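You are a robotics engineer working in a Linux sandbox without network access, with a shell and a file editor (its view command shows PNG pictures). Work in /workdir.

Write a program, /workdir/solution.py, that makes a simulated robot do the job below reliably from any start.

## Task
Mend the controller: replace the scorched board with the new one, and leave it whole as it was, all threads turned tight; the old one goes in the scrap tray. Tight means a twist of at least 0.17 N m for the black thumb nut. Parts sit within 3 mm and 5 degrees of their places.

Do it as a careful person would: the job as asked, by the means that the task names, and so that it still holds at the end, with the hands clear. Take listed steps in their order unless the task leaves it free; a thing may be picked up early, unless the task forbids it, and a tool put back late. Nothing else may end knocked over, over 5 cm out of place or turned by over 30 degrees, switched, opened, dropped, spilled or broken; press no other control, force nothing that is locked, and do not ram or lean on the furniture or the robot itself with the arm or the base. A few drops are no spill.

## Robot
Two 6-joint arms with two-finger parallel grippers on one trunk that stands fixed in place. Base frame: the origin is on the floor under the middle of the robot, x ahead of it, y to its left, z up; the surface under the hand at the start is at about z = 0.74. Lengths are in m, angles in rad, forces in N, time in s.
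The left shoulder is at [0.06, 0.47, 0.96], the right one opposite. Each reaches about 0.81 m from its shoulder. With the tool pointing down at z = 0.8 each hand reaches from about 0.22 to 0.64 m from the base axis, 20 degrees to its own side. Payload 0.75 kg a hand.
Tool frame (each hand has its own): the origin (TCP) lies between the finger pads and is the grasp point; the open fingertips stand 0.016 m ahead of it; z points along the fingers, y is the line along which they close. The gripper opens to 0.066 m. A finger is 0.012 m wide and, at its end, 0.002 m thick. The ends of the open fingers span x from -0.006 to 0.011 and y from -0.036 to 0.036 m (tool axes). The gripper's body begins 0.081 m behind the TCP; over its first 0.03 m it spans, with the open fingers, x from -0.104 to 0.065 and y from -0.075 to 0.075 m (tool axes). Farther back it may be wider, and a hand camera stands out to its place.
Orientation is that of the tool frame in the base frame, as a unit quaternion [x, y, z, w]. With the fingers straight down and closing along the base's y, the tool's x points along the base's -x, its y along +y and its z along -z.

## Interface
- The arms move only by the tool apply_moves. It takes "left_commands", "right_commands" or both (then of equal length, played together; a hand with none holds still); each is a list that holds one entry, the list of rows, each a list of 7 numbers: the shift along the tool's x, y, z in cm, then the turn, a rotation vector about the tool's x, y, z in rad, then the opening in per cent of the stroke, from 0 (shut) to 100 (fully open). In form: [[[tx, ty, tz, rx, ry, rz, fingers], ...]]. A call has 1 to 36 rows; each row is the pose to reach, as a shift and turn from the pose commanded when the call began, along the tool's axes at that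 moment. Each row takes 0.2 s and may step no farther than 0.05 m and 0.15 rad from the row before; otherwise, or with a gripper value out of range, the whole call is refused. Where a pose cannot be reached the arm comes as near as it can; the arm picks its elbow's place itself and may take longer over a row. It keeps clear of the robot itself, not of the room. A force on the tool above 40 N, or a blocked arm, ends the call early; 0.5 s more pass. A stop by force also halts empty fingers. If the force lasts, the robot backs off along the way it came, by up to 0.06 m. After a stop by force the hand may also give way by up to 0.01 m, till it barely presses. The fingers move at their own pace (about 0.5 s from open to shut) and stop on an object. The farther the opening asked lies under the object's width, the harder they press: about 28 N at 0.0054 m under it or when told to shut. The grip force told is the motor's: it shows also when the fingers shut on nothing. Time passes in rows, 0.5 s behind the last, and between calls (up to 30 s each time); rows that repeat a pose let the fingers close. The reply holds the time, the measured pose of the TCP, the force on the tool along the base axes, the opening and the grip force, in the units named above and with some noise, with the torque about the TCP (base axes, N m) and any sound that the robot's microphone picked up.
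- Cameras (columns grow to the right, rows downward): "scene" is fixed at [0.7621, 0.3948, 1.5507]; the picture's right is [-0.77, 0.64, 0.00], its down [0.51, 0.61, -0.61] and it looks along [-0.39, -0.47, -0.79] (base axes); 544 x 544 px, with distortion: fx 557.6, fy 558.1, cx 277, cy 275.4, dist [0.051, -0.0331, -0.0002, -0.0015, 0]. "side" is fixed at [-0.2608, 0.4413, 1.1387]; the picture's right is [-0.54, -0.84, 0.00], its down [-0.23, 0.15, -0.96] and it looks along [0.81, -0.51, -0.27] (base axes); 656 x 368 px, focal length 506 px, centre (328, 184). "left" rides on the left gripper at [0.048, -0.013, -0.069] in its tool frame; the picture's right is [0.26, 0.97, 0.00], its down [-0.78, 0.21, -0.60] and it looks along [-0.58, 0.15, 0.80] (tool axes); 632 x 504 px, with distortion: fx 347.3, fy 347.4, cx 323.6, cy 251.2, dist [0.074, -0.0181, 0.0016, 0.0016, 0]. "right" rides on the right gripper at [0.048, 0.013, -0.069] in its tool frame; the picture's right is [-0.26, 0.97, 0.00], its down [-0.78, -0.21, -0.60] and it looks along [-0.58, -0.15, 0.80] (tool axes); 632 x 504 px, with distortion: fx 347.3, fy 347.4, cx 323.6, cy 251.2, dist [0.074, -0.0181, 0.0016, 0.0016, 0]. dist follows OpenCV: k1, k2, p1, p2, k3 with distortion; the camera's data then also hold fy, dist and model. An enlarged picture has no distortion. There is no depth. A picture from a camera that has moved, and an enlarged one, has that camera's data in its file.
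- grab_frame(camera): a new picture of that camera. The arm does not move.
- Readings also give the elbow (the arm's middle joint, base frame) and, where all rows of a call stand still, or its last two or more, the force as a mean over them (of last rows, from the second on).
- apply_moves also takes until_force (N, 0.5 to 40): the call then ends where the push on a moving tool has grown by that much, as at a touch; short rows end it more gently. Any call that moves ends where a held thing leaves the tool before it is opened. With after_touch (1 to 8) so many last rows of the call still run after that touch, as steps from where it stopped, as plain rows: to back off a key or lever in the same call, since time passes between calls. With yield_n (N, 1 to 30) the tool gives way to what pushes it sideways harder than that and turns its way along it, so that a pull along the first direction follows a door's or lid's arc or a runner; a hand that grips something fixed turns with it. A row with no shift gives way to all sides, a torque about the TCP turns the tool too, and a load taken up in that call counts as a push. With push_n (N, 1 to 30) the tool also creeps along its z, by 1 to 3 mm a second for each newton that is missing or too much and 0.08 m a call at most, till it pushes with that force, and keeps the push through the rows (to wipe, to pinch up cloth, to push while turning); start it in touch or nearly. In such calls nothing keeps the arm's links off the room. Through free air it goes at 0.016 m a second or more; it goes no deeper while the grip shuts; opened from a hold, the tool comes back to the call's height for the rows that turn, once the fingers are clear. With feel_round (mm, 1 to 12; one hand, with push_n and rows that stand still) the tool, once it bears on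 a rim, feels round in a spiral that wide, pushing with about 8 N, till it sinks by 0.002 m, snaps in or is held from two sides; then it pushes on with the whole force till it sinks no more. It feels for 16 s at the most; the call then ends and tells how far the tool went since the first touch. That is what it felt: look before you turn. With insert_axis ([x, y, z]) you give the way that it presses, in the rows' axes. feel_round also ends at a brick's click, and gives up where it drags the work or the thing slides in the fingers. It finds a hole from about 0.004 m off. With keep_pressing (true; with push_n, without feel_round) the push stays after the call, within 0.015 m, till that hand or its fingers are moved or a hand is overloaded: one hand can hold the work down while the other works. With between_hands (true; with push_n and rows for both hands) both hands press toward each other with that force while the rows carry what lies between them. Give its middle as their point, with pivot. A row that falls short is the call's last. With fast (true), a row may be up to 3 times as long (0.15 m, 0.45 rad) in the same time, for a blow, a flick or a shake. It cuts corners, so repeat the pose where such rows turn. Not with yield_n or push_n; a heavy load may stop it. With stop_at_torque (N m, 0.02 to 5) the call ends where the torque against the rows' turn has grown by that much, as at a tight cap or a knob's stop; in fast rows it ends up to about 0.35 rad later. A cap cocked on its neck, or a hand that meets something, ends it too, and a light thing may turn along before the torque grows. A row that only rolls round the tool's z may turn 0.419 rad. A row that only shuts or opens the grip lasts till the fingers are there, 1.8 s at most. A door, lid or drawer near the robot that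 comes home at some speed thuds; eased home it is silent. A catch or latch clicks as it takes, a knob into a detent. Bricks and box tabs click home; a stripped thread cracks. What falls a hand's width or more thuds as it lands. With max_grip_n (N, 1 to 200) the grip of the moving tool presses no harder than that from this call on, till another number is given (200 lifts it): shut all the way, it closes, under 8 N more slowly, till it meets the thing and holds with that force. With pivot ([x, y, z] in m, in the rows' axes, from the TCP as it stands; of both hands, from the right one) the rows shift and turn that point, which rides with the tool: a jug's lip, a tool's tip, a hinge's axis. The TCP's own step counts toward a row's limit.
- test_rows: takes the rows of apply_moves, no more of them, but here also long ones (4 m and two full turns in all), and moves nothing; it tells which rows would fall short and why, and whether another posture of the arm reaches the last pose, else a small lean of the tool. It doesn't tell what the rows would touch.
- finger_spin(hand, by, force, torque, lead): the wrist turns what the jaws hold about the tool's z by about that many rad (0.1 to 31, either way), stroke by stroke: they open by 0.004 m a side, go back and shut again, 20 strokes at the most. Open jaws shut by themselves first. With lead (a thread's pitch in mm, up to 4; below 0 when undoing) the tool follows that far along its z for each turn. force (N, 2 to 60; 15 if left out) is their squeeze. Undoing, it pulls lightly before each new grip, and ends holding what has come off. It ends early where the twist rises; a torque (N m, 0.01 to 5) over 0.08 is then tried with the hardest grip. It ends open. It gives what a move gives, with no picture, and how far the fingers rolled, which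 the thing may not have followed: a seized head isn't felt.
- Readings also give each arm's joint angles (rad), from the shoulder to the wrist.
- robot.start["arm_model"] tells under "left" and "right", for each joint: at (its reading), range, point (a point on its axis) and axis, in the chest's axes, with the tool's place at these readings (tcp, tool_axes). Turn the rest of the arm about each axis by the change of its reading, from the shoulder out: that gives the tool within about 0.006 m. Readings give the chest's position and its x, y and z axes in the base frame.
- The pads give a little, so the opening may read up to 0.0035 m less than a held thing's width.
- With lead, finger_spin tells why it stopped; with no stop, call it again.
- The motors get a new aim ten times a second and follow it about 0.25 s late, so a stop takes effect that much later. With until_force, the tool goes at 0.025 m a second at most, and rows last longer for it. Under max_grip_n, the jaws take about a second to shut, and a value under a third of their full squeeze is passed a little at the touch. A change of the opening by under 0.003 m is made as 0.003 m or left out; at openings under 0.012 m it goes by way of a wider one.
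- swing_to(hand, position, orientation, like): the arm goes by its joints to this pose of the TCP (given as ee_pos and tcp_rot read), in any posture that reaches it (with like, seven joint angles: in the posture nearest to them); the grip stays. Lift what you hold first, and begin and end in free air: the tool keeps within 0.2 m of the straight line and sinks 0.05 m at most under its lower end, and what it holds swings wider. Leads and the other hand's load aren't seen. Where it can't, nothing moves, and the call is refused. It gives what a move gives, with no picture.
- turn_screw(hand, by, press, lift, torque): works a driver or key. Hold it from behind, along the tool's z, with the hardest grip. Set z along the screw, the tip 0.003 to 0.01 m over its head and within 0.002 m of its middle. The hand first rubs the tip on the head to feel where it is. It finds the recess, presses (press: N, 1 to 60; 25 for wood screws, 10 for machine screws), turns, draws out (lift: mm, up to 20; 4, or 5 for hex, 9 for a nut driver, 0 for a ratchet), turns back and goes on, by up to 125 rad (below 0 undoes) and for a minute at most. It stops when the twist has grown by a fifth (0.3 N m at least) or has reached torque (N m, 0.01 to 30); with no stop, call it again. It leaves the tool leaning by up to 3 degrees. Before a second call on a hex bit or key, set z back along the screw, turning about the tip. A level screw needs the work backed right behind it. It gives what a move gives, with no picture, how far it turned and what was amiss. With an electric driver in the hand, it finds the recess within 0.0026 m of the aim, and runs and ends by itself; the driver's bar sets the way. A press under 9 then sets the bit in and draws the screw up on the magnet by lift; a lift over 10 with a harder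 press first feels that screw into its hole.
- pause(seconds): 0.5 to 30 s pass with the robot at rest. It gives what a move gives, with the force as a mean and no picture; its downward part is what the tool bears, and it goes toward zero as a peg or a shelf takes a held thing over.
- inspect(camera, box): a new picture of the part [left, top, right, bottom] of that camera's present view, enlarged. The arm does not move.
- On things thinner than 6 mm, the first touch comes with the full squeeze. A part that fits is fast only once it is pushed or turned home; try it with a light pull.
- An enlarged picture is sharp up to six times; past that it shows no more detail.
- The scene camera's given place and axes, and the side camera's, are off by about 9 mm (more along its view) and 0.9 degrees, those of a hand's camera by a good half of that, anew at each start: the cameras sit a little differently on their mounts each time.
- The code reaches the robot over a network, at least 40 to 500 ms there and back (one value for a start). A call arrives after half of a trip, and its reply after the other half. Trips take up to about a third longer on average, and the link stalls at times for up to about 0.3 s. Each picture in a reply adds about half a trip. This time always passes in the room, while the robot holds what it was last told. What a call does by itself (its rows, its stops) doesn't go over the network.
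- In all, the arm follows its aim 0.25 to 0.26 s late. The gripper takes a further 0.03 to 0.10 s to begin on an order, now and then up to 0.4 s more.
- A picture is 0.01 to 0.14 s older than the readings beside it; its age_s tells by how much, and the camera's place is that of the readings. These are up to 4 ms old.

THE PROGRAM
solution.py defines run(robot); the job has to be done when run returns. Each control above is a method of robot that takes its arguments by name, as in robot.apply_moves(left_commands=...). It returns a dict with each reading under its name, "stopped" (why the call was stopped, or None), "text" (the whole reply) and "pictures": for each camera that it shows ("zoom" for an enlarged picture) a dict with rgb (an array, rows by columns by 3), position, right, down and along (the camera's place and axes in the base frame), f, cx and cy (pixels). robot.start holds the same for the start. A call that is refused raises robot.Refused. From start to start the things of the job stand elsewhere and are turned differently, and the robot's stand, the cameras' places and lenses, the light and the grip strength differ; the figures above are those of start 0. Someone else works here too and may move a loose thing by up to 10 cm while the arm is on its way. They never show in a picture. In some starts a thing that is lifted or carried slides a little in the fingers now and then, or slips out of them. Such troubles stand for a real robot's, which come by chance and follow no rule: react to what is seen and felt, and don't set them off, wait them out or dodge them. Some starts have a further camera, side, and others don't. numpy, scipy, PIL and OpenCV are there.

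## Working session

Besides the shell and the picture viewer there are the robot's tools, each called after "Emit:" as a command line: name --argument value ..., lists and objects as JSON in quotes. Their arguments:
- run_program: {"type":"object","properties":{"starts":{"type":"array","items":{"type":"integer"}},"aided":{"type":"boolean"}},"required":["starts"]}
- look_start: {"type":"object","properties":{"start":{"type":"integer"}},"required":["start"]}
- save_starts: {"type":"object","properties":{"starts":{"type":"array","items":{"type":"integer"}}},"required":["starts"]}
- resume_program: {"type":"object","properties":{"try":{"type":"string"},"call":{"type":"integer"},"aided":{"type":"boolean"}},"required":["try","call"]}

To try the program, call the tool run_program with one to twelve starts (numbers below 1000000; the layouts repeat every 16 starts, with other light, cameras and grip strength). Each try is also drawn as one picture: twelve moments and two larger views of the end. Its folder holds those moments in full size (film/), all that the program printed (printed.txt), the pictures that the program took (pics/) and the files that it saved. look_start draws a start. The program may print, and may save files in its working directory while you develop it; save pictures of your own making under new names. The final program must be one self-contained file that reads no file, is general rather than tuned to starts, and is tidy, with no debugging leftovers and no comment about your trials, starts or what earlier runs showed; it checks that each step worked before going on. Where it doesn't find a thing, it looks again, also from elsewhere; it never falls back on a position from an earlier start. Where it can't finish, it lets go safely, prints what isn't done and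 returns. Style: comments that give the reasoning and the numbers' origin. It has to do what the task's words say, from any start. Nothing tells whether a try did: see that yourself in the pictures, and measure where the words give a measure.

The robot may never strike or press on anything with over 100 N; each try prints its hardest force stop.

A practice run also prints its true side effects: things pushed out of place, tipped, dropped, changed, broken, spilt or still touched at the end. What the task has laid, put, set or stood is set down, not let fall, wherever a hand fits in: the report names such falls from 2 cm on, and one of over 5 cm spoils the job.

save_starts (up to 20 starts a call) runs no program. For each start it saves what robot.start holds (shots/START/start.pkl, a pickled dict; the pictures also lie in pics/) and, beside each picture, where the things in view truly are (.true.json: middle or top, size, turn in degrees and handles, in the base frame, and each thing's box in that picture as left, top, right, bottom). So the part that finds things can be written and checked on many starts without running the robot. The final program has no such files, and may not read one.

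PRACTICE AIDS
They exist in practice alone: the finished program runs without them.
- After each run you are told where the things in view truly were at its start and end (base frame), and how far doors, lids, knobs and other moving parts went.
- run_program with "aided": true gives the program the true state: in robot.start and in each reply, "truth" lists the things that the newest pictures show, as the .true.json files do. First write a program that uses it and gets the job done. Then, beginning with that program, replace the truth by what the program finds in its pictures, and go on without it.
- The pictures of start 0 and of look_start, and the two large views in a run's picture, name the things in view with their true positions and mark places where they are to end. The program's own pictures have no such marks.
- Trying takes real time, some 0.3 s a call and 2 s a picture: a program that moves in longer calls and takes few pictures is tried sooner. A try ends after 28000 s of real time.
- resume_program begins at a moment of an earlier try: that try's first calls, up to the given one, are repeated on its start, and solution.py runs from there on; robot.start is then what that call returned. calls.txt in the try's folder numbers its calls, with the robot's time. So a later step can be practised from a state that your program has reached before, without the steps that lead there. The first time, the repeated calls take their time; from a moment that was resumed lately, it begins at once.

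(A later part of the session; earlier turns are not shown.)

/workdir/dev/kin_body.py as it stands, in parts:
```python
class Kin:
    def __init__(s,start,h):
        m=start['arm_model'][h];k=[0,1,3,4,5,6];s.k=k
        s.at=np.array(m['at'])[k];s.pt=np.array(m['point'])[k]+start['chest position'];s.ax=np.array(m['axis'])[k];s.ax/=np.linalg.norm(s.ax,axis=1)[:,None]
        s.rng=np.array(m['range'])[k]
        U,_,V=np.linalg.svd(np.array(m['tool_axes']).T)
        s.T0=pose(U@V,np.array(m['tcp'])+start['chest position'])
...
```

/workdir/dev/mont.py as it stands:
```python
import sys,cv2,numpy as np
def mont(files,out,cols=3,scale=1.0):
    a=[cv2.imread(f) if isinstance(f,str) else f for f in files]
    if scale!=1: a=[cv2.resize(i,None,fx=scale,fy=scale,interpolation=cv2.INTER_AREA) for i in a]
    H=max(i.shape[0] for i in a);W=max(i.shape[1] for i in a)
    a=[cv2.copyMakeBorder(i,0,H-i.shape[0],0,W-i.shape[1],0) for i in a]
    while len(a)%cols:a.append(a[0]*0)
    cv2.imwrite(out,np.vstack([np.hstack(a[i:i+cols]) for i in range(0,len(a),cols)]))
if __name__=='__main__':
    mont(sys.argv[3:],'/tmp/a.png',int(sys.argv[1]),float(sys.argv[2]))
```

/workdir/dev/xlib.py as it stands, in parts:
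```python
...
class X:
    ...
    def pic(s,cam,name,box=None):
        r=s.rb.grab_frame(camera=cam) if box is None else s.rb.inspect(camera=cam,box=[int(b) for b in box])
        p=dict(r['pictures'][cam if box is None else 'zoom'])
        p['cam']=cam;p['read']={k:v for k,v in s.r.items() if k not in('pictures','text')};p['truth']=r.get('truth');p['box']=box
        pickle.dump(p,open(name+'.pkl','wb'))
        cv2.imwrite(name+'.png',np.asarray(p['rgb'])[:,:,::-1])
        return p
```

```bash
mkdir -p /workdir/src && cd /workdir/src && cat > a_geo.py <<'E'
import cv2
import numpy as np
from scipy.spatial import ConvexHull
from scipy.spatial.transform import Rotation

MM = 1e-3
DEG = np.pi / 180
EX, EY, EZ = np.eye(3)


# ---------------------------------------------------------------------------
# Poses: 4 x 4 matrices; a twist is a shift (m) and a rotation vector (rad).
# ---------------------------------------------------------------------------

def rot(vector):
    return cv2.Rodrigues(np.asarray(vector, float))[0]


def rotvec(matrix):
    return Rotation.from_matrix(matrix[:3, :3]).as_rotvec()


def pose(place=(0, 0, 0), turn=np.eye(3)):
    result = np.eye(4)
    result[:3, :3], result[:3, 3] = turn, place
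    return result


def flat(x, y, z, yaw=0.0):
    return pose((x, y, z), rot(EZ * yaw))


def inv(p):
    return pose(-p[:3, :3].T @ p[:3, 3], p[:3, :3].T)


def carry(p, points):
    return np.asarray(points, float) @ p[:3, :3].T + p[:3, 3]


def from_twist(twist):
    return pose(twist[:3], rot(twist[3:]))


def to_twist(p):
    return np.r_[p[:3, 3], rotvec(p)]


def yaw_of(p):
    return np.arctan2(p[1, 0], p[0, 0])


def wrap(angle):
    return (angle + np.pi) % (2 * np.pi) - np.pi


def norm(vector):
    return float(np.linalg.norm(vector))


def unit(vectors):
    vectors = np.asarray(vectors, float)
    return vectors / np.maximum(np.linalg.norm(vectors, axis=-1, keepdims=True), 1e-12)

E
cat > b_vis.py <<'E'

# ---------------------------------------------------------------------------
# Seeing: the edges of a part's model are laid onto the edges in a picture.
# ---------------------------------------------------------------------------

class Picture:
    """A picture freed of distortion, with the camera's pose as the robot tells it."""

    def __init__(self, data):
        self.f = np.array([data["f"], data.get("fy", data["f"])], float)
        self.c = np.array([data["cx"], data["cy"]], float)
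        rgb = np.ascontiguousarray(data["rgb"], np.uint8)
        if np.any(data.get("dist", 0)):
            lens = np.array([[self.f[0], 0, self.c[0]], [0, self.f[1], self.c[1]], [0, 0, 1]])
            maps = cv2.initUndistortRectifyMap(lens, np.array(data["dist"], float), None, lens,
                                               rgb.shape[1::-1], cv2.CV_32FC1)
            rgb = cv2.remap(rgb, *maps, cv2.INTER_CUBIC, borderMode=cv2.BORDER_REPLICATE)
        self.rgb = rgb
        self.size = np.array(rgb.shape[1::-1])
        u, _, v = np.linalg.svd(np.array([data["right"], data["down"], data["along"]], float).T)
        self.told = pose(data["position"], u @ v)
        # Brightness and two colour differences. The colours count double, since the pale
        # green hood differs from the grey bench in little else.
        r, g, b = np.moveaxis(rgb.astype(np.float32), 2, 0)
        level = 180 / max(np.percentile(g, 75), 60)
        grey = cv2.GaussianBlur((r + 2 * g + b) / 4, (0, 0), 0.7)
        tints = [cv2.GaussianBlur(t, (0, 0), 1.2) for t in (2 * g - r - b, r - b)]
        self.tones = (np.dstack([grey, *tints]) * level).astype(np.float32)

    def project(self, points):
        """Pixels of points given in the camera's axes."""
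        return points[..., :2] / np.maximum(points[..., 2:], 1e-3) * self.f + self.c

    def rays(self, pixels):
        pixels = np.asarray(pixels, float)
        return np.concatenate([(pixels - self.c) / self.f, np.ones(pixels.shape[:-1] + (1,))], -1)

    def holds(self, pixels, margin=3):
        return np.all((pixels >= margin) & (pixels <= self.size - 1 - margin), axis=-1)

    def sample(self, pixels, image=None):
        image = self.tones if image is None else image
        where = np.ascontiguousarray(pixels, np.float32).reshape(len(pixels), -1, 2)
        values = cv2.remap(image, where, None, cv2.INTER_LINEAR, borderMode=cv2.BORDER_REPLICATE)
        return values.reshape(pixels.shape[:-1] + image.shape[2:])


def half_spaces(corners):
    return np.unique(ConvexHull(corners).equations.round(7), axis=0)


def hidden(solids, eye, points, slack=0.4 * MM):
    """Which points lie behind any of the convex solids, seen from the eye."""
    result = np.zeros(len(points), bool)
    way = points - eye
    for planes in solids:
        room = -(planes[:, :3] @ eye + planes[:, 3] + slack)
        rate = way @ planes[:, :3].T
        cross = room / np.where(np.abs(rate) < 1e-12, 1e-12, rate)
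        enter = np.where(rate < 0, cross, 0).max(1)
        leave = np.where(rate >= 0, cross, 1).min(1)
        result |= np.maximum(enter, 0) < np.minimum(leave, 1)
    return result


class Shape:
    """Points on the edges of a rigid part, and the solids that may hide them. Given in mm.

    A tone says whether a piece is darker (-1) or lighter (+1) than what lies behind it.
    """

    def __init__(self):
        self.rows, self.posts, self.solids = np.zeros((0, 15)), [], []

    def add(self, points, tangent, face, other_face, tone, weight, mark=False):
        """An edge between two faces, or (mark) the border of a patch on the first of them."""
        rows = np.empty((len(points), 15))
        rows[:, :3], rows[:, 3:6] = np.asarray(points) * MM, unit(tangent)
        rows[:, 6:9], rows[:, 9:12], rows[:, 12:] = face, other_face, (tone, weight, mark)
        self.rows = np.vstack([self.rows, rows])

    def line(self, a, b, face, other_face, tone=0, weight=1.0, step=3.0, mark=False, trim=1.0):
        a, b = np.array(a, float), np.array(b, float)
        length = norm(b - a)
        trim = min(trim / length, 0.3)
        count = max(2, int(length / step + 0.37))
        share = trim + (1 - 2 * trim) * (np.arange(count)[:, None] + 0.5) / count
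        self.add(a + share * (b - a), b - a, face, other_face, tone, weight, mark)

    def box(self, low, high, tone=0, weight=1.0, step=3.0, trim=1.0, skip=()):
        """A block; edges of the faces in skip, such as "-z", are left out."""
        ends = np.array([low, high], float)
        self.hull([(x, y, z) for x in ends[:, 0] for y in ends[:, 1] for z in ends[:, 2]])
        for k in range(3) if weight else ():
            i, j = (k + 1) % 3, (k + 2) % 3
            for m in (0, 1):
                for n in (0, 1):
                    if "-+"[m] + "xyz"[i] not in skip and "-+"[n] + "xyz"[j] not in skip:
                        span = ends.copy()
                        span[:, i], span[:, j] = ends[m, i], ends[n, j]
                        self.line(*span, np.eye(3)[i] * (2 * m - 1), np.eye(3)[j] * (2 * n - 1),
                                  tone, weight, step, trim=trim)

    def hull(self, corners):
        self.solids.append(half_spaces(np.array(corners, float) * MM))

    def ring(self, centre, radius, face=EZ, tone=0, weight=1.0, count=24, mark=False):
        """The rim of a round face, or (mark) a round patch."""
        first = unit(np.cross(face, EX if abs(face[0]) < 0.9 else EY))
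        angle = np.arange(count)[:, None] * 2 * np.pi / count
        out = np.cos(angle) * first + np.sin(angle) * np.cross(face, first)
        points = np.array(centre) + radius * out
        if weight:
            self.add(points, np.cross(face, out), face, out, tone, weight, mark)
        return points

    def post(self, x, y, radius, bottom, top, tone=0, weight=1.0, rims=(1, 1), step=2.0):
        """An upright cylinder; its outline depends on where it is seen from."""
        self.hull(np.vstack([self.ring((x, y, bottom), radius, -EZ, tone, weight * rims[0]),
                             self.ring((x, y, top), radius, EZ, tone, weight * rims[1])])[::2])
        count = max(2, int((top - bottom) / step + 0.37))
        heights = bottom + (top - bottom) * (np.arange(count) + 1) / (count + 1)
        if weight:
            self.posts += [(x * MM, y * MM, z * MM, radius * MM, tone, weight) for z in heights]

    def join(self, other, at=np.eye(4), edges=True):
        if edges:
            rows = other.rows.copy()
            rows[:, :3] = carry(at, rows[:, :3])
            for k in (3, 6, 9):
                rows[:, k:k + 3] = rows[:, k:k + 3] @ at[:3, :3].T
            self.rows = np.vstack([self.rows, rows])
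            self.posts += [(*carry(at, p[:3]), *p[3:]) for p in other.posts]
        self.solids += [planes @ inv(at) for planes in other.solids]
        return self

    def edges(self, eye):
        """Per point: place, tangent, the way out of the piece, tone, weight, facing the eye."""
        place, tangent, face, other = (self.rows[:, k:k + 3] for k in (0, 3, 6, 9))
        tone, weight, mark = self.rows[:, 12], self.rows[:, 13], self.rows[:, 14] > 0
        sight = unit(eye - place)
        first, second = np.sum(sight * face, 1), np.sum(sight * other, 1)
        facing = np.where(mark, first > 0.2, np.maximum(first, second) > 0.03)
        outline = mark | (np.minimum(first, second) < 0)
        # A crease beside a face seen edge-on would be mixed up with the outline next to it.
        facing &= outline | (np.minimum(first, second) > 0.1)
        out = np.where(mark[:, None], other, face + other)
        parts = [place, tangent, out, tone * outline, weight * np.where(outline, 1, 0.5), facing]
        if self.posts:
            posts = np.array(self.posts)
            way = (eye - posts[:, :3]) * (1, 1, 0)
            cos = np.minimum(posts[:, 3:4] / np.linalg.norm(way, axis=1, keepdims=True), 1)
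            for side in (-1, 1):
                out = cos * unit(way) + side * np.sqrt(1 - cos ** 2) * np.cross(EZ, unit(way))
                steep = np.abs(unit(eye - posts[:, :3])[:, 2]) < 0.97
                more = [posts[:, :3] + posts[:, 3:4] * out, np.tile(EZ, (len(posts), 1)), out,
                        posts[:, 4], posts[:, 5], steep]
                parts = [np.concatenate(pair) for pair in zip(parts, more)]
        return parts


class Trace:
    """The edge points of a shape that show in a picture, given the shape's pose in the camera."""

    def __init__(self, picture, shape, seen, screens=()):
        self.picture = picture
        eye = inv(seen)[:3, 3]
        place, tangent, out, tone, weight, keep = shape.edges(eye)
        points = carry(seen, place)
        keep = keep & (points[:, 2] > 0.02) & picture.holds(picture.project(points))
        keep[keep] = ~hidden(shape.solids, eye, place[keep])
        keep[keep] = ~hidden(screens, np.zeros(3), points[keep], -0.7 * MM)
        self.index = np.flatnonzero(keep)
        self.place, self.tone, self.weight = place[keep], tone[keep], weight[keep]
        self.pixels = picture.project(points[keep])
        self.along = unit(picture.project(carry(seen, self.place + tangent[keep] * 1e-4)) - self.pixels)
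        normal = self.along[:, ::-1] * (1, -1)
        outward = picture.project(carry(seen, self.place + out[keep] * 1e-4)) - self.pixels
        self.normal = normal * np.where(np.sum(normal * outward, 1) < 0, -1, 1)[:, None]

    def steps(self, reach):
        """The strength of the picture's step at each pixel across each edge point."""
        across = np.arange(-reach - 1.5, reach + 2)
        grid = (self.pixels[:, None, None] + across[:, None, None] * self.normal[:, None, None]
                + np.array([-2, 0, 2])[:, None] * self.along[:, None, None])
        change = np.diff(self.picture.sample(grid).mean(2), axis=1)
        size = np.linalg.norm(change, axis=2)
        return np.where(change[:, :, 0] * self.tone[:, None] > 0, 0, size)

    def match(self, reach):
        """How far across each point the likeliest edge lies (px), and how clear it is (0 to 1)."""
        size = self.steps(reach)
        middle = size[:, 1:-1]
        offset = np.arange(-reach, reach + 1)
        peak = (middle >= size[:, :-2]) & (middle > size[:, 2:])
        merit = peak * middle / (middle + 8) * np.exp(-(offset / reach) ** 2)
        best, row = merit.argmax(1), np.arange(len(size))
        a, b, c = size[row, best], size[row, best + 1], size[row, best + 2]
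        shift = offset[best] + np.clip(0.5 * (a - c) / np.minimum(a - 2 * b + c, -1e-6), -0.5, 0.5)
        return shift, (merit[row, best] > 0) * b ** 2 / (b ** 2 + 3.0 ** 2)

E
cat > ../dev/dv.py <<'E'
import sys,pickle,json,glob
sys.path.insert(0,'/workdir/dev')
import os
for f in sorted(glob.glob('/workdir/src/[a-c]_*.py')): exec(compile(open(f).read(),f,'exec'))
from mont import mont
np.set_printoptions(precision=4, suppress=True, linewidth=200)
def load(f):
    if f.endswith('.pkl'): d=pickle.load(open(f,'rb'))
    else:
        d=json.load(open(f[:-4]+'.json'));d['rgb']=cv2.imread(f)[:,:,::-1]
    p=Picture(d);p.data=d;return p
def draw(pic,traces,s=2,match=3,crop=None):
    im=cv2.resize(pic.rgb[:,:,::-1],None,fx=s,fy=s,interpolation=cv2.INTER_CUBIC)
    for t in traces if isinstance(traces,list) else [traces]:
        if len(t.pixels)==0: continue
        sh,cl=t.match(match)
        for p,a,b in zip(t.pixels,sh,cl):
            col=(0,255,0) if abs(a)<1 and b>0.3 else (0,0,255)
            cv2.circle(im,tuple((((p+0.5)*s-0.5)*16).round().astype(int)),16,col,-1,cv2.LINE_AA,4)
    if crop: im=im[crop[1]*s:crop[3]*s,crop[0]*s:crop[2]*s]
    return im
def grid(pic,box,s,gamma=1.0):
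    im=cv2.resize(pic.rgb[box[1]:box[3],box[0]:box[2],::-1],None,fx=s,fy=s,interpolation=cv2.INTER_CUBIC)
    im=(255*(im/255.)**gamma).astype(np.uint8)
    st=10 if s>=5 else 20 if s>=2.5 else 50
    for x in range(-(-box[0]//st)*st,box[2],st):
        X=int((x-box[0]+0.5)*s);cv2.line(im,(X,0),(X,6),(0,0,255));cv2.putText(im,str(x),(X-10,17),0,0.35,(0,0,255))
        for y in range(-(-box[1]//st)*st,box[3],st): cv2.circle(im,(X,int((y-box[1]+0.5)*s)),1,(0,0,255),-1)
    for y in range(-(-box[1]//st)*st,box[3],st):
        Y=int((y-box[1]+0.5)*s);cv2.putText(im,str(y),(2,Y+4),0,0.35,(0,0,255))
    return im
def bundle(views,build,par,free,reaches=(8,5,3,3,2,2),verbose=True,sig=3.0):
    """views: dicts with pic, seen, key(optional), prior=(T,sig6) optional; build(par,view)->Shape"""
    par=dict(par);par0=dict(par)
    for reach in reaches:
        n=len(free);N=n+6*len(views);H=np.zeros((N,N));g=np.zeros(N);st=[]
        for i,v in enumerate(views):
            sh=build(par,v);t=Trace(v['pic'],sh,v['seen'],v.get('screens',()))
            if len(t.pixels)==0: H[n+6*i:n+6*i+6,n+6*i:n+6*i+6]+=np.eye(6);continue
            d,cl=t.match(reach);J=np.zeros((len(d),n+6));eye=inv(v['seen'])[:3,3]
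            pr=lambda T,P:np.sum((v['pic'].project(carry(T,P))-t.pixels)*t.normal,1)
            for k,name in enumerate(free):
                for e in (1e-2,-1e-2):
                    s2=build({**par,name:par[name]+e},v)
                    if len(s2.rows)==len(sh.rows) and len(s2.posts)==len(sh.posts):
                        J[:,k]=pr(v['seen'],s2.edges(eye)[0][t.index])/e;break
            for k in range(6): J[:,n+k]=pr(v['seen']@from_twist(np.eye(6)[k]*1e-5),t.place)/1e-5
            w=cl*t.weight/(1+(d/(0.35*reach))**2)/0.5**2
            idx=np.r_[np.arange(n),n+6*i+np.arange(6)]
            H[np.ix_(idx,idx)]+=J.T@(J*w[:,None]);g[idx]+=J.T@(w*d)
            T0,s6=v.get('prior',(v['seen'],np.r_[[0.02]*3,[0.1]*3]))
            e=to_twist(inv(v['seen'])@T0);H[idx[n:],idx[n:]]+=1/s6**2;g[idx[n:]]+=e/s6**2
            st.append((np.mean((np.abs(d)<1)&(cl>0.3)),np.sqrt(np.sum(w*d*d)/w.sum())));v['trace']=t
        for k,name in enumerate(free): H[k,k]+=1/sig**2;g[k]+=(par0[name]-par[name])/sig**2
        x=np.linalg.solve(H,g)
        for k,name in enumerate(free): par[name]+=x[k]
        for i,v in enumerate(views): v['seen']=v['seen']@from_twist(x[n+6*i:n+6*i+6])
    if verbose:
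        C=np.sqrt(np.diag(np.linalg.inv(H)))
        print(' '.join('%s=%.2f(%.2f)'%(nm,par[nm],C[k]) for k,nm in enumerate(free)));print(np.array(st).T.round(2))
    return par
def pnp(pic,P,uv,guess):
    K=np.array([[pic.f[0],0,pic.c[0]],[0,pic.f[1],pic.c[1]],[0,0,1]])
    ok,r,t=cv2.solvePnP(np.array(P,float)*MM,np.array(uv,float),K,None,rotvec(guess).reshape(3,1).copy(),guess[:3,3].reshape(3,1).copy(),True)
    return pose(t.ravel(),rot(r.ravel()))
def hit(pic,seen,uv,axis,val):
    C=inv(seen);d=C[:3,:3]@pic.rays(uv);return ((C[:3,3]+d*(val*MM-C[axis,3])/d[axis])/MM).round(1)
E
cd ../dev; python3 -c "
from dv import *
p=load('../runs/003_start1/pics/003_zoom.png')
cv2.imwrite('/tmp/a.png',grid(p,(30,40,500,520),2.5,0.8))"
```

```text
(no output)
```

View /tmp/a.png

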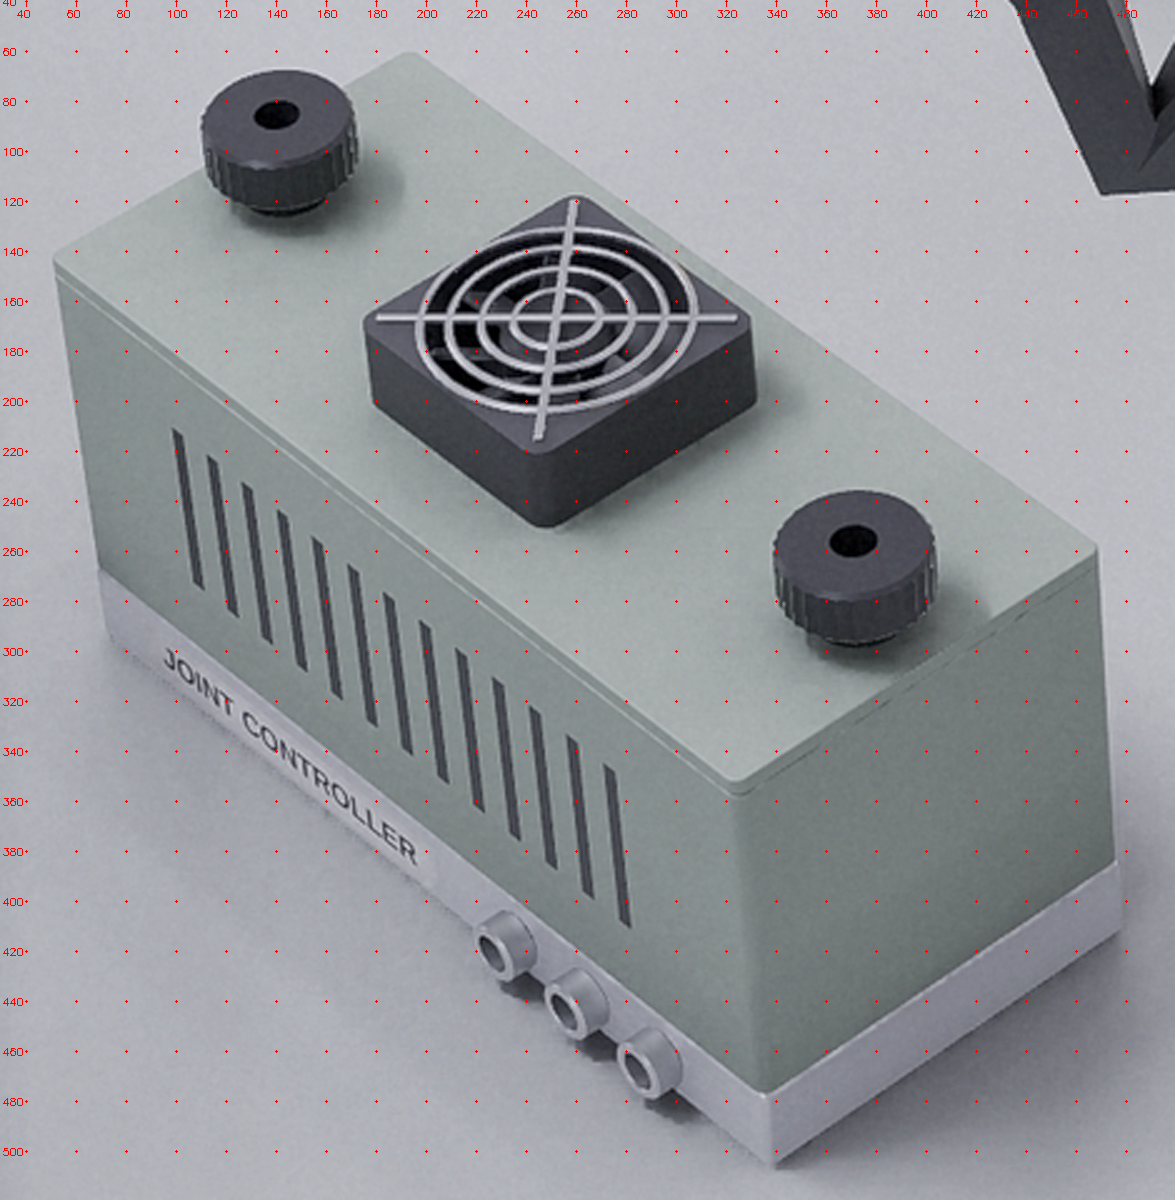

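```bash
cd /workdir/dev; cat > m1.py <<'E'
from dv import *
p=load('../runs/003_start1/pics/003_zoom.png')
W=flat(0.309,-0.042,0.74,-54*DEG)
g=inv(p.told)@W
S=pnp(p,[(-76,-33,74),(76,-33,74),(76,33,74),(-76,33,74),(76,-33,0),(76,33,0),(76,-33,14),(76,33,14),(-76,-33,14)],[(49,143),(324,354),(470,258),(194,59),(339,507),(477,413),(336,478),(476,383),(68,267)],g)
print(to_twist(inv(g)@S))
for uv in [(100.5,212),(108.5,275),(273.5,346),(279.5,410),(187,277.5)]: print('slit',hit(p,S,uv,1,-33))
for uv in [(140,85.5),(370.5,256),(338,266),(252,166.5),(173,167),(245,222)]: print('top',hit(p,S,uv,2,88),hit(p,S,uv,2,89))
for uv in [(227,422),(256,444.5),(285,467)]: print('sock',hit(p,S,uv,2,7))
pickle.dump(S,open('/tmp/S.pkl','wb'))
E
python3 m1.py
```

```text
[-0.0087  0.0031 -0.0036  0.0023 -0.0028  0.0036]
slit [-48.7 -33.   58.2]
slit [-49.1 -33.   27.3]
slit [ 47.7 -33.   58.1]
slit [ 47.5 -33.   27.1]
slit [  0.6 -33.   58.9]
top [-64.4   0.6  88. ] [-63.3  -0.1  89. ]
top [62.6  0.1 88. ] [63.5 -0.6 89. ]
top [ 58.6 -11.   88. ] [ 59.5 -11.6  89. ]
top [-1.6  1.  88. ] [-0.7  0.3 89. ]
top [-21.  -18.8  88. ] [-20.  -19.4  89. ]
top [ 19.1 -19.2  88. ] [ 20.  -19.8  89. ]
sock [ 22.4 -38.1   7. ]
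sock [ 38.3 -37.9   7. ]
sock [ 53.9 -37.7   7. ]
```

```bash
cd /workdir/dev; cat > m2.py <<'E'
from dv import *
def tool(r,h): return pose(r[h+'_ee_pos'],Rotation.from_quat(r[h+'_tcp_rot']).as_matrix())
M={}
for h in ('left','right'):
    A=[]
    for i in range(16):
        st=pickle.load(open(f'../shots/{i}/start.pkl','rb'));A.append(to_twist(inv(tool(st,h))@Picture(st['pictures'][h]).told))
    M[h]=from_twist(np.mean(A,0));print(h,np.mean(A,0).round(5))
if __name__=='__main__':
    p=load('../runs/004_start1/f100.pkl');S=inv(M['right'])
    for uv,y in [((199,220),-33),((213,247),-33),((195,221),-35),((442,157),33),((443,192),33),((448,156),35),((140,504),-33),((620,504),33)]: print(hit(p,S,uv,1,y))
    cv2.imwrite('/tmp/a.png',grid(p,(0,100,632,504),2.4,0.6))
E
python3 m2.py
```

```text
left [ 0.0478 -0.0128 -0.0691 -0.5438 -0.4182  1.2641]
right [ 0.0477  0.0129 -0.0693 -0.4475 -0.5822  1.7591]
[  8.1 -33.   12.4]
[ -1.  -33.   11.9]
[  7.4 -35.   13.8]
[ 8.5 33.  14. ]
[-2.1 33.  15.4]
[ 7.4 35.  16.1]
[ -9.1 -33.  -48.5]
[ -4.5  33.  -55.1]
```

View /tmp/a.png

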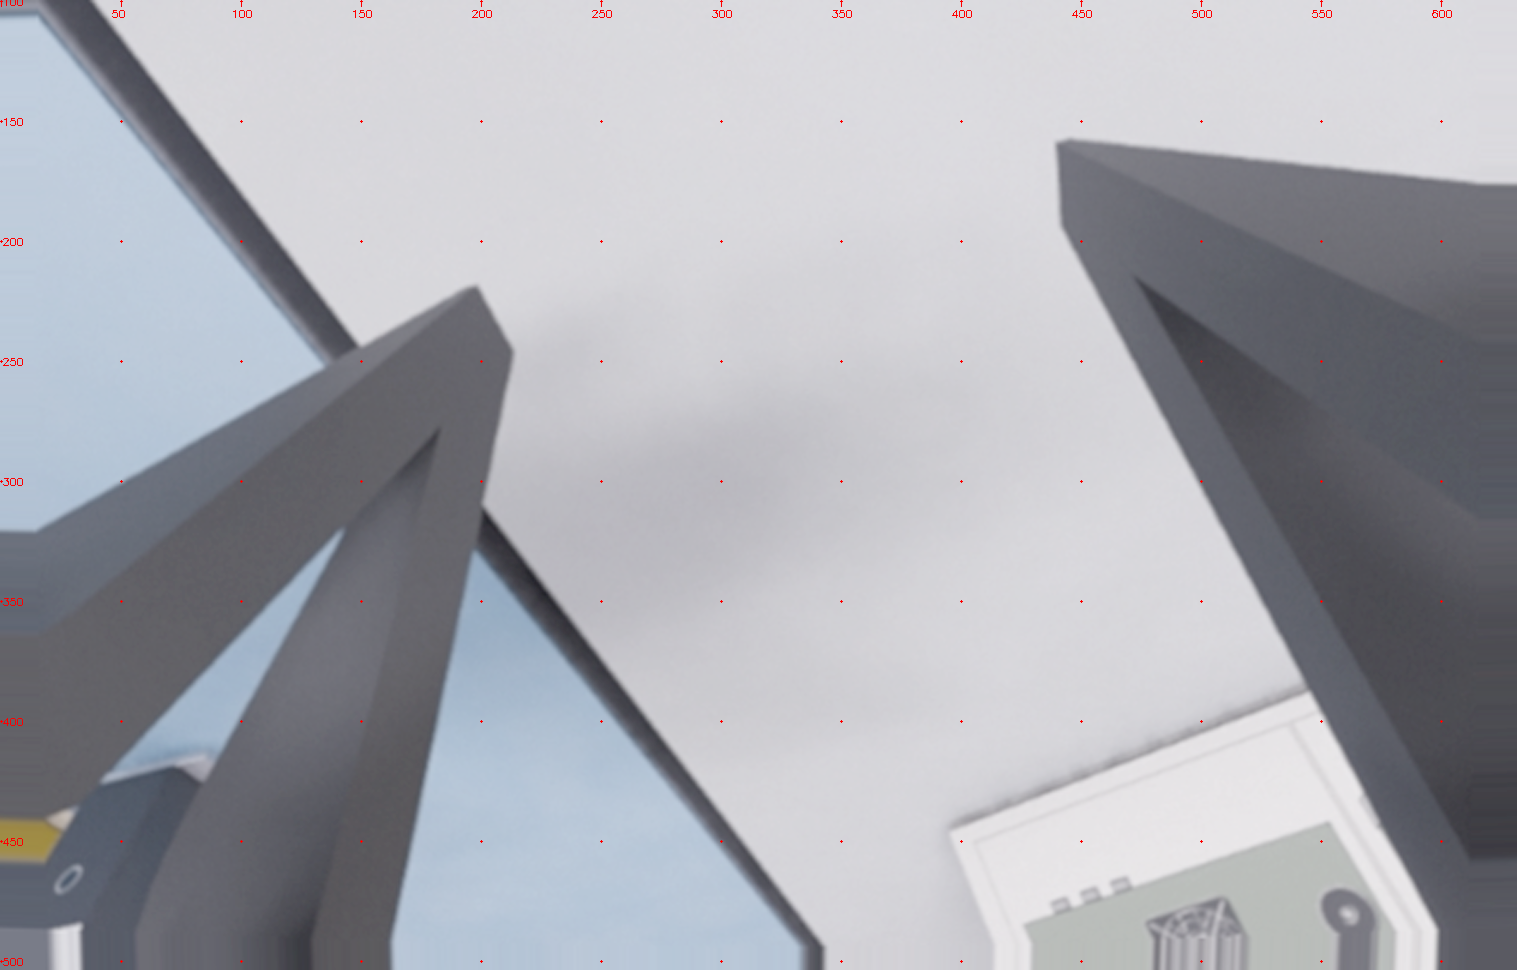

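```bash
cd /workdir/src; python3 - <<'E'
s=open('b_vis.py').read()
s=s.replace('''            maps = cv2.initUndistortRectifyMap(lens, np.array(data["dist"], float), None, lens,
                                               rgb.shape[1::-1], cv2.CV_32FC1)
            rgb = cv2.remap(rgb, *maps, cv2.INTER_CUBIC, borderMode=cv2.BORDER_REPLICATE)
''','''            u, v = cv2.initUndistortRectifyMap(lens, np.array(data["dist"], float), None, lens,
                                               rgb.shape[1::-1], cv2.CV_32FC1)
            rows = np.flatnonzero(((v >= 0) & (v <= rgb.shape[0] - 1)).all(1))
            columns = np.flatnonzero(((u >= 0) & (u <= rgb.shape[1] - 1)).all(0))
            filled = np.ix_(rows, columns)
            rgb = cv2.remap(rgb, u[filled], v[filled], cv2.INTER_CUBIC,
                            borderMode=cv2.BORDER_REPLICATE)
            self.c -= columns[0], rows[0]
''')
s=s.replace('''        self.tones = (np.dstack([grey, *tints]) * level).astype(np.float32)
''','''        self.tones = (np.dstack([grey, *tints]) * level).astype(np.float32)
        self.answers = {}
''')
s=s.replace('''

def half_spaces''','''
    def edge_maps(self, cell):
        """Coarse maps, one for each of 16 directions, of how well a step runs that way.

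        Maps 0 to 15 want it lighter ahead, 16 to 23 take either sign. The mean over the
        directions is taken off, so that clutter such as print earns nothing.
        """
        if cell not in self.answers:
            smooth = cv2.GaussianBlur(self.tones, (0, 0), 0.3 * cell)
            dx, dy = (cv2.Sobel(smooth, cv2.CV_32F, *way) / 8 for way in ((1, 0), (0, 1)))
            whole = np.sum(dx ** 2 + dy ** 2, 2) + 1e-6
            block = np.ones((cell + 1, cell + 1), np.uint8)
            signed, plain = [None] * 16, []
            for k in range(8):
                change = dx * np.float32(np.cos(k * np.pi / 8)) + dy * np.float32(np.sin(k * np.pi / 8))
                power = np.sum(change ** 2, 2)
                worth = (power / whole) ** 4 * power / (power + 2.5 ** 2)
                for slot, side in ((k, change[..., 0] > 0), (k + 8, change[..., 0] <= 0)):
                    signed[slot] = cv2.dilate(worth * side, block)[::cell, ::cell]
                plain.append(np.maximum(signed[k], signed[k + 8]))
            signed, plain = np.array(signed), np.array(plain)
            self.answers[cell] = np.concatenate([signed - signed.mean(0), plain - plain.mean(0)])
        return self.answers[cell]


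def half_spaces''')
s+='''
    def slide(self, reach, cell):
        """The shift in the picture, within reach pixels, that lays most points on edges."""
        maps = self.picture.edge_maps(cell)
        span = int(np.ceil(reach / cell))
        total = np.zeros((2 * span + 1, 2 * span + 1), np.float32)
        way = np.round(np.arctan2(self.normal[:, 1], self.normal[:, 0]) * 8 / np.pi).astype(int)
        slot = np.where(self.tone == 0, 16 + way % 8, (way + 8 * (self.tone > 0)) % 16)
        spots = np.round(self.pixels / cell).astype(int) - span
        for k, (u, v), weight in zip(slot, spots, self.weight):
            part = maps[k, max(v, 0):v + 2 * span + 1, max(u, 0):u + 2 * span + 1]
            total[max(-v, 0):, max(-u, 0):][:part.shape[0], :part.shape[1]] += weight * part
        v, u = np.unravel_index(total.argmax(), total.shape)
        return total[v, u], (np.array([u, v]) - span) * cell


class Fit:
    """A shape's pose in a picture's camera, refined on the edges.

    The guess counts as a measurement too, with the given spread along the shape's own axes:
    that settles whatever the visible edges leave open.
    """

    def __init__(self, picture, shape, guess, spread, screens=(), begin=None, reach=6):
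        self.picture = picture
        self.seen = guess if begin is None else begin
        firmness = np.diag(1 / np.asarray(spread, float) ** 2)
        self.count, self.share, self.doubt = 0, 0.0, np.linalg.inv(firmness)
        for width in [reach, reach, (reach + 3) // 2, 3, 3, 2, 2]:
            self.trace = trace = Trace(picture, shape, self.seen, screens)
            if len(trace.place) < 12:
                self.count, self.share = 0, 0.0
                break
            shift, clear = trace.match(width)
            rates = self.rates(trace)
            back = to_twist(inv(self.seen) @ guess)
            step = np.zeros(6)
            for scale in (0.6, 0.35, 0.25):
                # Neighbouring points share their errors, so each counts as good to 1 px only.
                weight = clear * trace.weight / (1 + ((shift - rates @ step) / (scale * width)) ** 2) ** 2
                self.doubt = np.linalg.inv(rates.T @ (rates * weight[:, None]) + firmness)
                step = self.doubt @ (rates.T @ (weight * shift) + firmness @ back)
            self.seen = self.seen @ from_twist(step)
            self.hits = (np.abs(shift - rates @ step) < 0.9) & (clear > 0.3)
            self.count = int(self.hits.sum())
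            self.share = float(np.average(self.hits, weights=trace.weight))

    def rates(self, trace):
        """Pixels across each edge point for each part of a twist of the shape."""
        points = carry(self.seen, trace.place)
        push = trace.normal * self.picture.f / points[:, 2:]
        push = np.c_[push, -np.sum(push * points[:, :2], 1) / points[:, 2]] @ self.seen[:3, :3]
        return np.c_[push, np.cross(trace.place, push)]

    @property
    def merit(self):
        return self.count * self.share


def seek(picture, shape, guesses, slack, spread, screens=(), keep=3):
    """The best fit near any of the guesses, which may be off across the view by slack (m)."""
    found = []
    for guess in guesses:
        trace = Trace(picture, shape, guess, screens)
        if len(trace.place) >= 12:
            middle = carry(guess, trace.place.mean(0))
            reach = slack * picture.f[0] / middle[2]
            score, shift = trace.slide(reach, 2 if reach < 40 else 3)
            moved = picture.rays(picture.project(middle) + shift)
            # Swing the camera rather than shift the part, so that it shows the same faces.
            swing = pose(turn=rot(np.cross(unit(middle), unit(moved))))
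            found.append((score / np.sqrt(trace.weight.sum()), swing @ guess))
    found.sort(key=lambda item: -item[0])
    fits = [Fit(picture, shape, guess, spread, screens) for _, guess in found[:keep]]
    return max(fits, key=lambda fit: fit.merit, default=None)

'''
open('b_vis.py','w').write(s)
E
cd ../dev; cat > m3.py <<'E'
from dv import *
from m2 import M,tool
def fingers(p,w):
    s=Shape()
    for side in(-1,1):
        y=side*(w/2+p['y0']);L=45
        def sec(d): return [(p['xa']-p['sa']*d/45,y,p['zt']-d),(p['xb']+p['sb']*d/45,y,p['zt']-d),(p['xb']+p['sb']*d/45,y+side*(p['t0']+p['st']*d/45),p['zt']-d)]
        a,b,c=sec(0);a2,_,_=sec(62);_,b2,c2=sec(36)
        s.line(a,b,-side*EY,EZ,-1,step=1)
        s.line(a,a2,-side*EY,-EX,-1,step=2)
        s.line(c,c2,EX,side*EY,-1,step=1.5)
    return s
par=dict(xa=-2.,xb=8.5,zt=15.,y0=0.,t0=1.5,sa=4.,sb=9.,st=12.)
views=[]
for i in range(16):
    st=pickle.load(open(f'../shots/{i}/start.pkl','rb'))
    for h in('left','right'):
        pic=Picture(st['pictures'][h]);views.append(dict(pic=pic,seen=inv(M[h]),w=st[h+'_width']*1e3,h=h,prior=(inv(M[h]),np.r_[[0.002]*3,[0.005]*3])))
if __name__=='__main__':
    ims=[]
    for v in views[:6]: ims.append(draw(v['pic'],Trace(v['pic'],fingers(par,66),v['seen']),1))
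    mont(ims,'/tmp/a.png',3,0.8)
E
python3 m3.py
```

```text
left [ 0.0478 -0.0128 -0.0691 -0.5438 -0.4182  1.2641]
right [ 0.0477  0.0129 -0.0693 -0.4475 -0.5822  1.7591]
```

View /tmp/a.png

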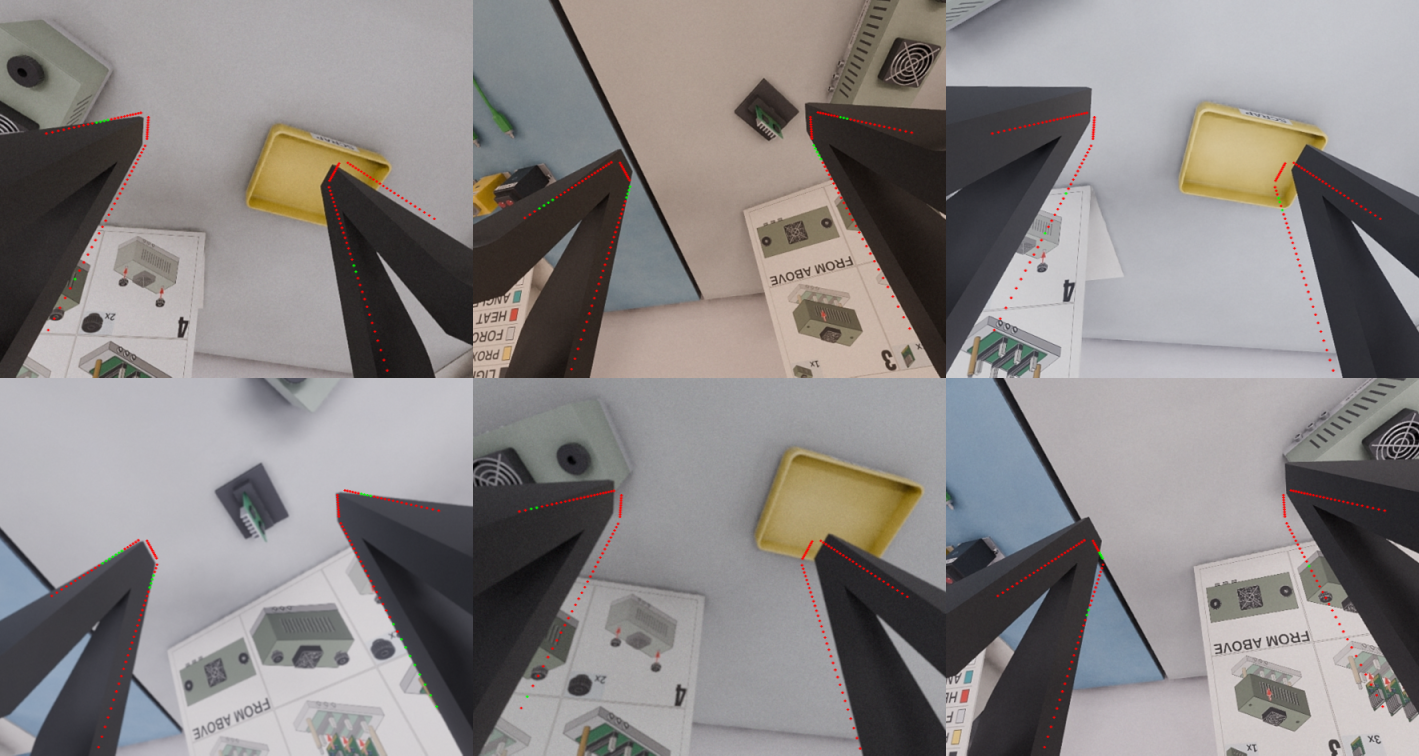

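```bash
cd /workdir/dev; cat > m4.py <<'E'
from m3 import *
import time
def search(v,par):
    sh=fingers(par,v['w']);g=inv(M[v['h']]);best=[]
    for dx in np.arange(-12,12.1,3):
      for dy in np.arange(-12,12.1,4):
        for dz in np.arange(-15,15.1,3):
            if dx or dy: continue
            T=pose((dx*MM,dy*MM,dz*MM))@g
            t=Trace(v['pic'],sh,T);sc,s=t.slide(60,3)
            T=pose((*(s/v['pic'].f*0.085),0))@T
            f=Fit(v['pic'],sh,g,np.r_[[0.01]*3,[0.006]*3],begin=T,reach=12);best.append((f.merit,f))
    return max(best,key=lambda a:a[0])[1]
for it in range(2):
    t0=time.time()
    for v in views: v['seen']=search(v,par).seen;v['prior']=(inv(M[v['h']]),np.r_[[0.004]*3,[0.005]*3])
    print(time.time()-t0)
    par=bundle(views,lambda p,v:fingers(p,v['w']),par,['xa','xb','zt','t0','sa','sb','st'],reaches=(12,8,6,4,3,3,2,2),sig=5)
A=np.array([to_twist(inv(M[v['h']])@inv(v['seen'])) for v in views]);print(A.mean(0),A.std(0))
mont([draw(v['pic'],v['trace'],1) for v in views[:6]],'/tmp/a.png',3,0.8)
pickle.dump((par,[v['seen'] for v in views]),open('/tmp/fing.pkl','wb'))
E
python3 m4.py
```

```text
left [ 0.0478 -0.0128 -0.0691 -0.5438 -0.4182  1.2641]
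right [ 0.0477  0.0129 -0.0693 -0.4475 -0.5822  1.7591]
5.064996242523193
xa=-0.17(0.69) xb=10.67(0.70) zt=13.70(0.70) t0=-0.00(0.18) sa=4.84(0.05) sb=9.93(0.09) st=16.64(0.24)
[[0.79 0.77 0.8  0.79 0.78 0.67 0.73 0.77 0.67 0.8  0.81 0.8  0.82 0.78 0.81 0.8  0.79 0.74 0.79 0.73 0.73 0.78 0.67 0.78 0.64 0.7  0.81 0.74 0.81 0.74 0.7  0.81]
 [0.19 0.2  0.19 0.2  0.23 0.28 0.32 0.18 0.28 0.25 0.18 0.26 0.19 0.24 0.18 0.16 0.19 0.2  0.2  0.26 0.23 0.18 0.35 0.19 0.34 0.23 0.18 0.24 0.18 0.25 0.3  0.19]]
2.7006893157958984
xa=0.10(0.69) xb=10.63(0.70) zt=14.28(0.70) t0=-0.21(0.18) sa=7.81(0.04) sb=11.53(0.08) st=11.22(0.22)
[[0.98 0.98 1.   0.98 0.96 0.93 0.93 0.95 1.   0.95 1.   0.98 1.   0.98 0.99 0.98 0.98 0.95 0.98 0.95 0.94 0.89 0.96 0.97 0.99 0.9  0.99 0.91 0.99 0.92 0.98 0.99]
 [0.13 0.27 0.15 0.16 0.24 0.28 0.29 0.18 0.3  0.25 0.12 0.19 0.16 0.12 0.17 0.21 0.14 0.14 0.19 0.33 0.28 0.34 0.27 0.22 0.16 0.18 0.17 0.22 0.15 0.23 0.18 0.12]]
[-0.0006  0.0009  0.0003  0.0069 -0.0005  0.0001] [0.0042 0.0023 0.0059 0.0111 0.0273 0.0117]
```

View /tmp/a.png

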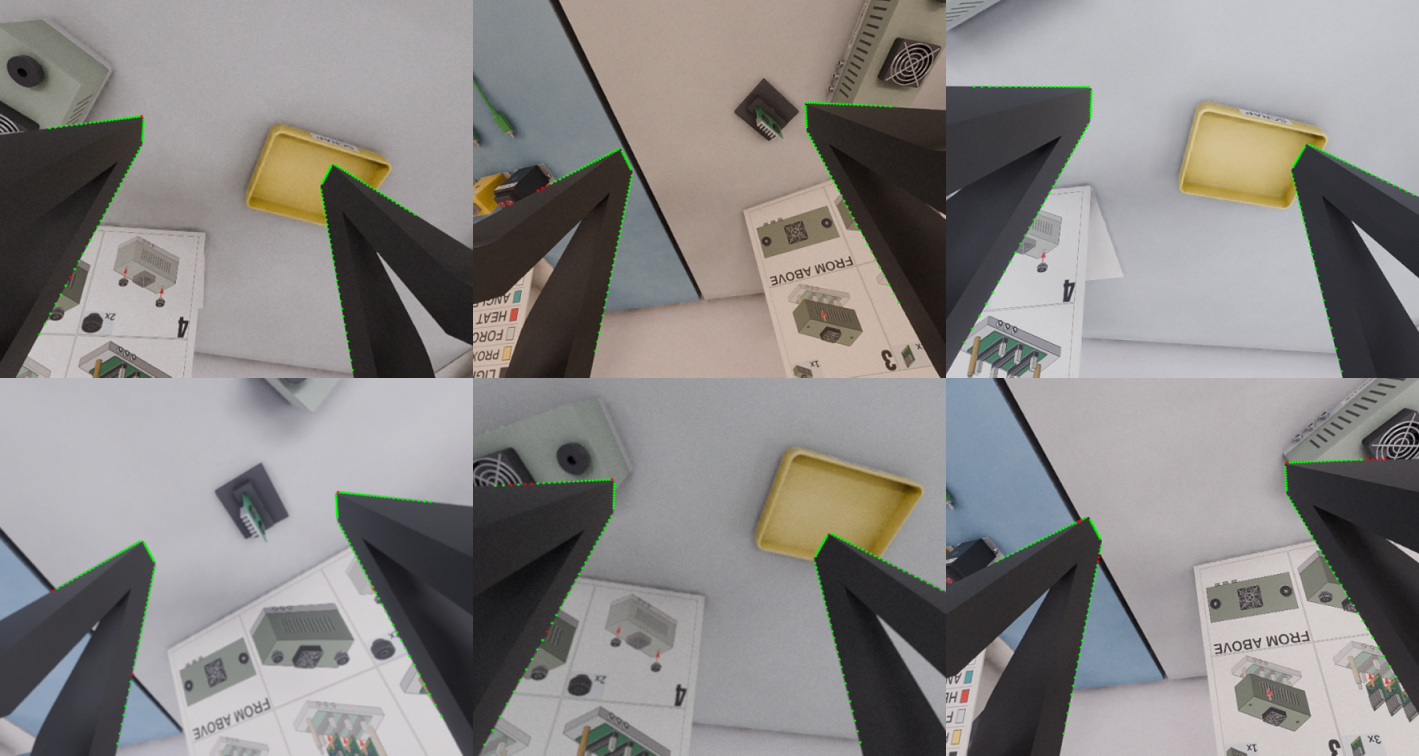

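```bash
cd /workdir/dev; cat > m5.py <<'E'
from m3 import *
par,S=pickle.load(open('/tmp/fing.pkl','rb'))
for v,s in zip(views,S): v['seen']=s;v['prior']=(inv(M[v['h']]),np.r_[[0.004]*3,[0.004]*3])
def fingers(p,w):
    s=Shape()
    for side in(-1,1):
        def sec(d):
            y=side*(w/2+p['y0']+p['toe']*d/45)
            return [(p['xa']-p['sa']*d/45,y,p['zt']-d+p['dz']),(p['xb']+p['sb']*d/45,y,p['zt']-d),(p['xc']+p['sc']*d/45,y+side*(p['t0']+p['st']*d/45),p['zt']-d)]
        a,b,c=sec(0);a2,_,_=sec(62);_,b2,c2=sec(36)
        s.line(a,b,-side*EY,EZ,-1,step=1)
        s.line(a,a2,-side*EY,-EX,-1,step=2)
        s.line(c,c2,EX,side*EY,-1,step=1.5)
    return s
par.update(toe=0,dz=0,xc=par['xb'],sc=par['sb'])
par=bundle(views,lambda p,v:fingers(p,v['w']),par,['xa','xb','zt','t0','sa','st','toe','dz','xc','sc'],reaches=(4,4,3,3,2,2,2,2,2,2),sig=10)
A=np.array([to_twist(inv(M[v['h']])@inv(v['seen'])) for v in views]);print(A[::2].mean(0),A[::2].std(0),A[1::2].mean(0),A[1::2].std(0))
pickle.dump((par,[v['seen'] for v in views]),open('/tmp/fing2.pkl','wb'))
E
python3 m5.py
```

```text
left [ 0.0478 -0.0128 -0.0691 -0.5438 -0.4182  1.2641]
right [ 0.0477  0.0129 -0.0693 -0.4475 -0.5822  1.7591]
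xa=0.19(0.70) xb=10.62(10.00) zt=13.94(0.71) t0=2.45(0.18) sa=15.99(0.16) st=14.59(0.23) toe=4.35(0.08) dz=0.10(0.11) xc=9.98(0.70) sc=9.19(0.09)
[[0.99 0.96 1.   0.99 0.96 0.93 0.93 0.95 0.96 0.96 0.99 0.98 1.   0.95 0.98 0.98 0.98 0.94 0.99 0.93 0.94 0.99 0.97 0.95 0.99 0.87 1.   0.92 1.   0.96 0.99 1.  ]
 [0.1  0.09 0.09 0.12 0.14 0.16 0.12 0.08 0.06 0.15 0.09 0.15 0.09 0.13 0.11 0.08 0.09 0.1  0.09 0.12 0.11 0.11 0.12 0.12 0.1  0.17 0.07 0.09 0.06 0.13 0.1  0.09]]
[ 0.      0.0003 -0.0004  0.0001  0.0021 -0.0001] [0.0024 0.0027 0.0066 0.0048 0.004  0.0055] [-0.0016  0.      0.0007 -0.0002  0.0004  0.0014] [0.0028 0.0031 0.0055 0.0038 0.0057 0.0059]
```

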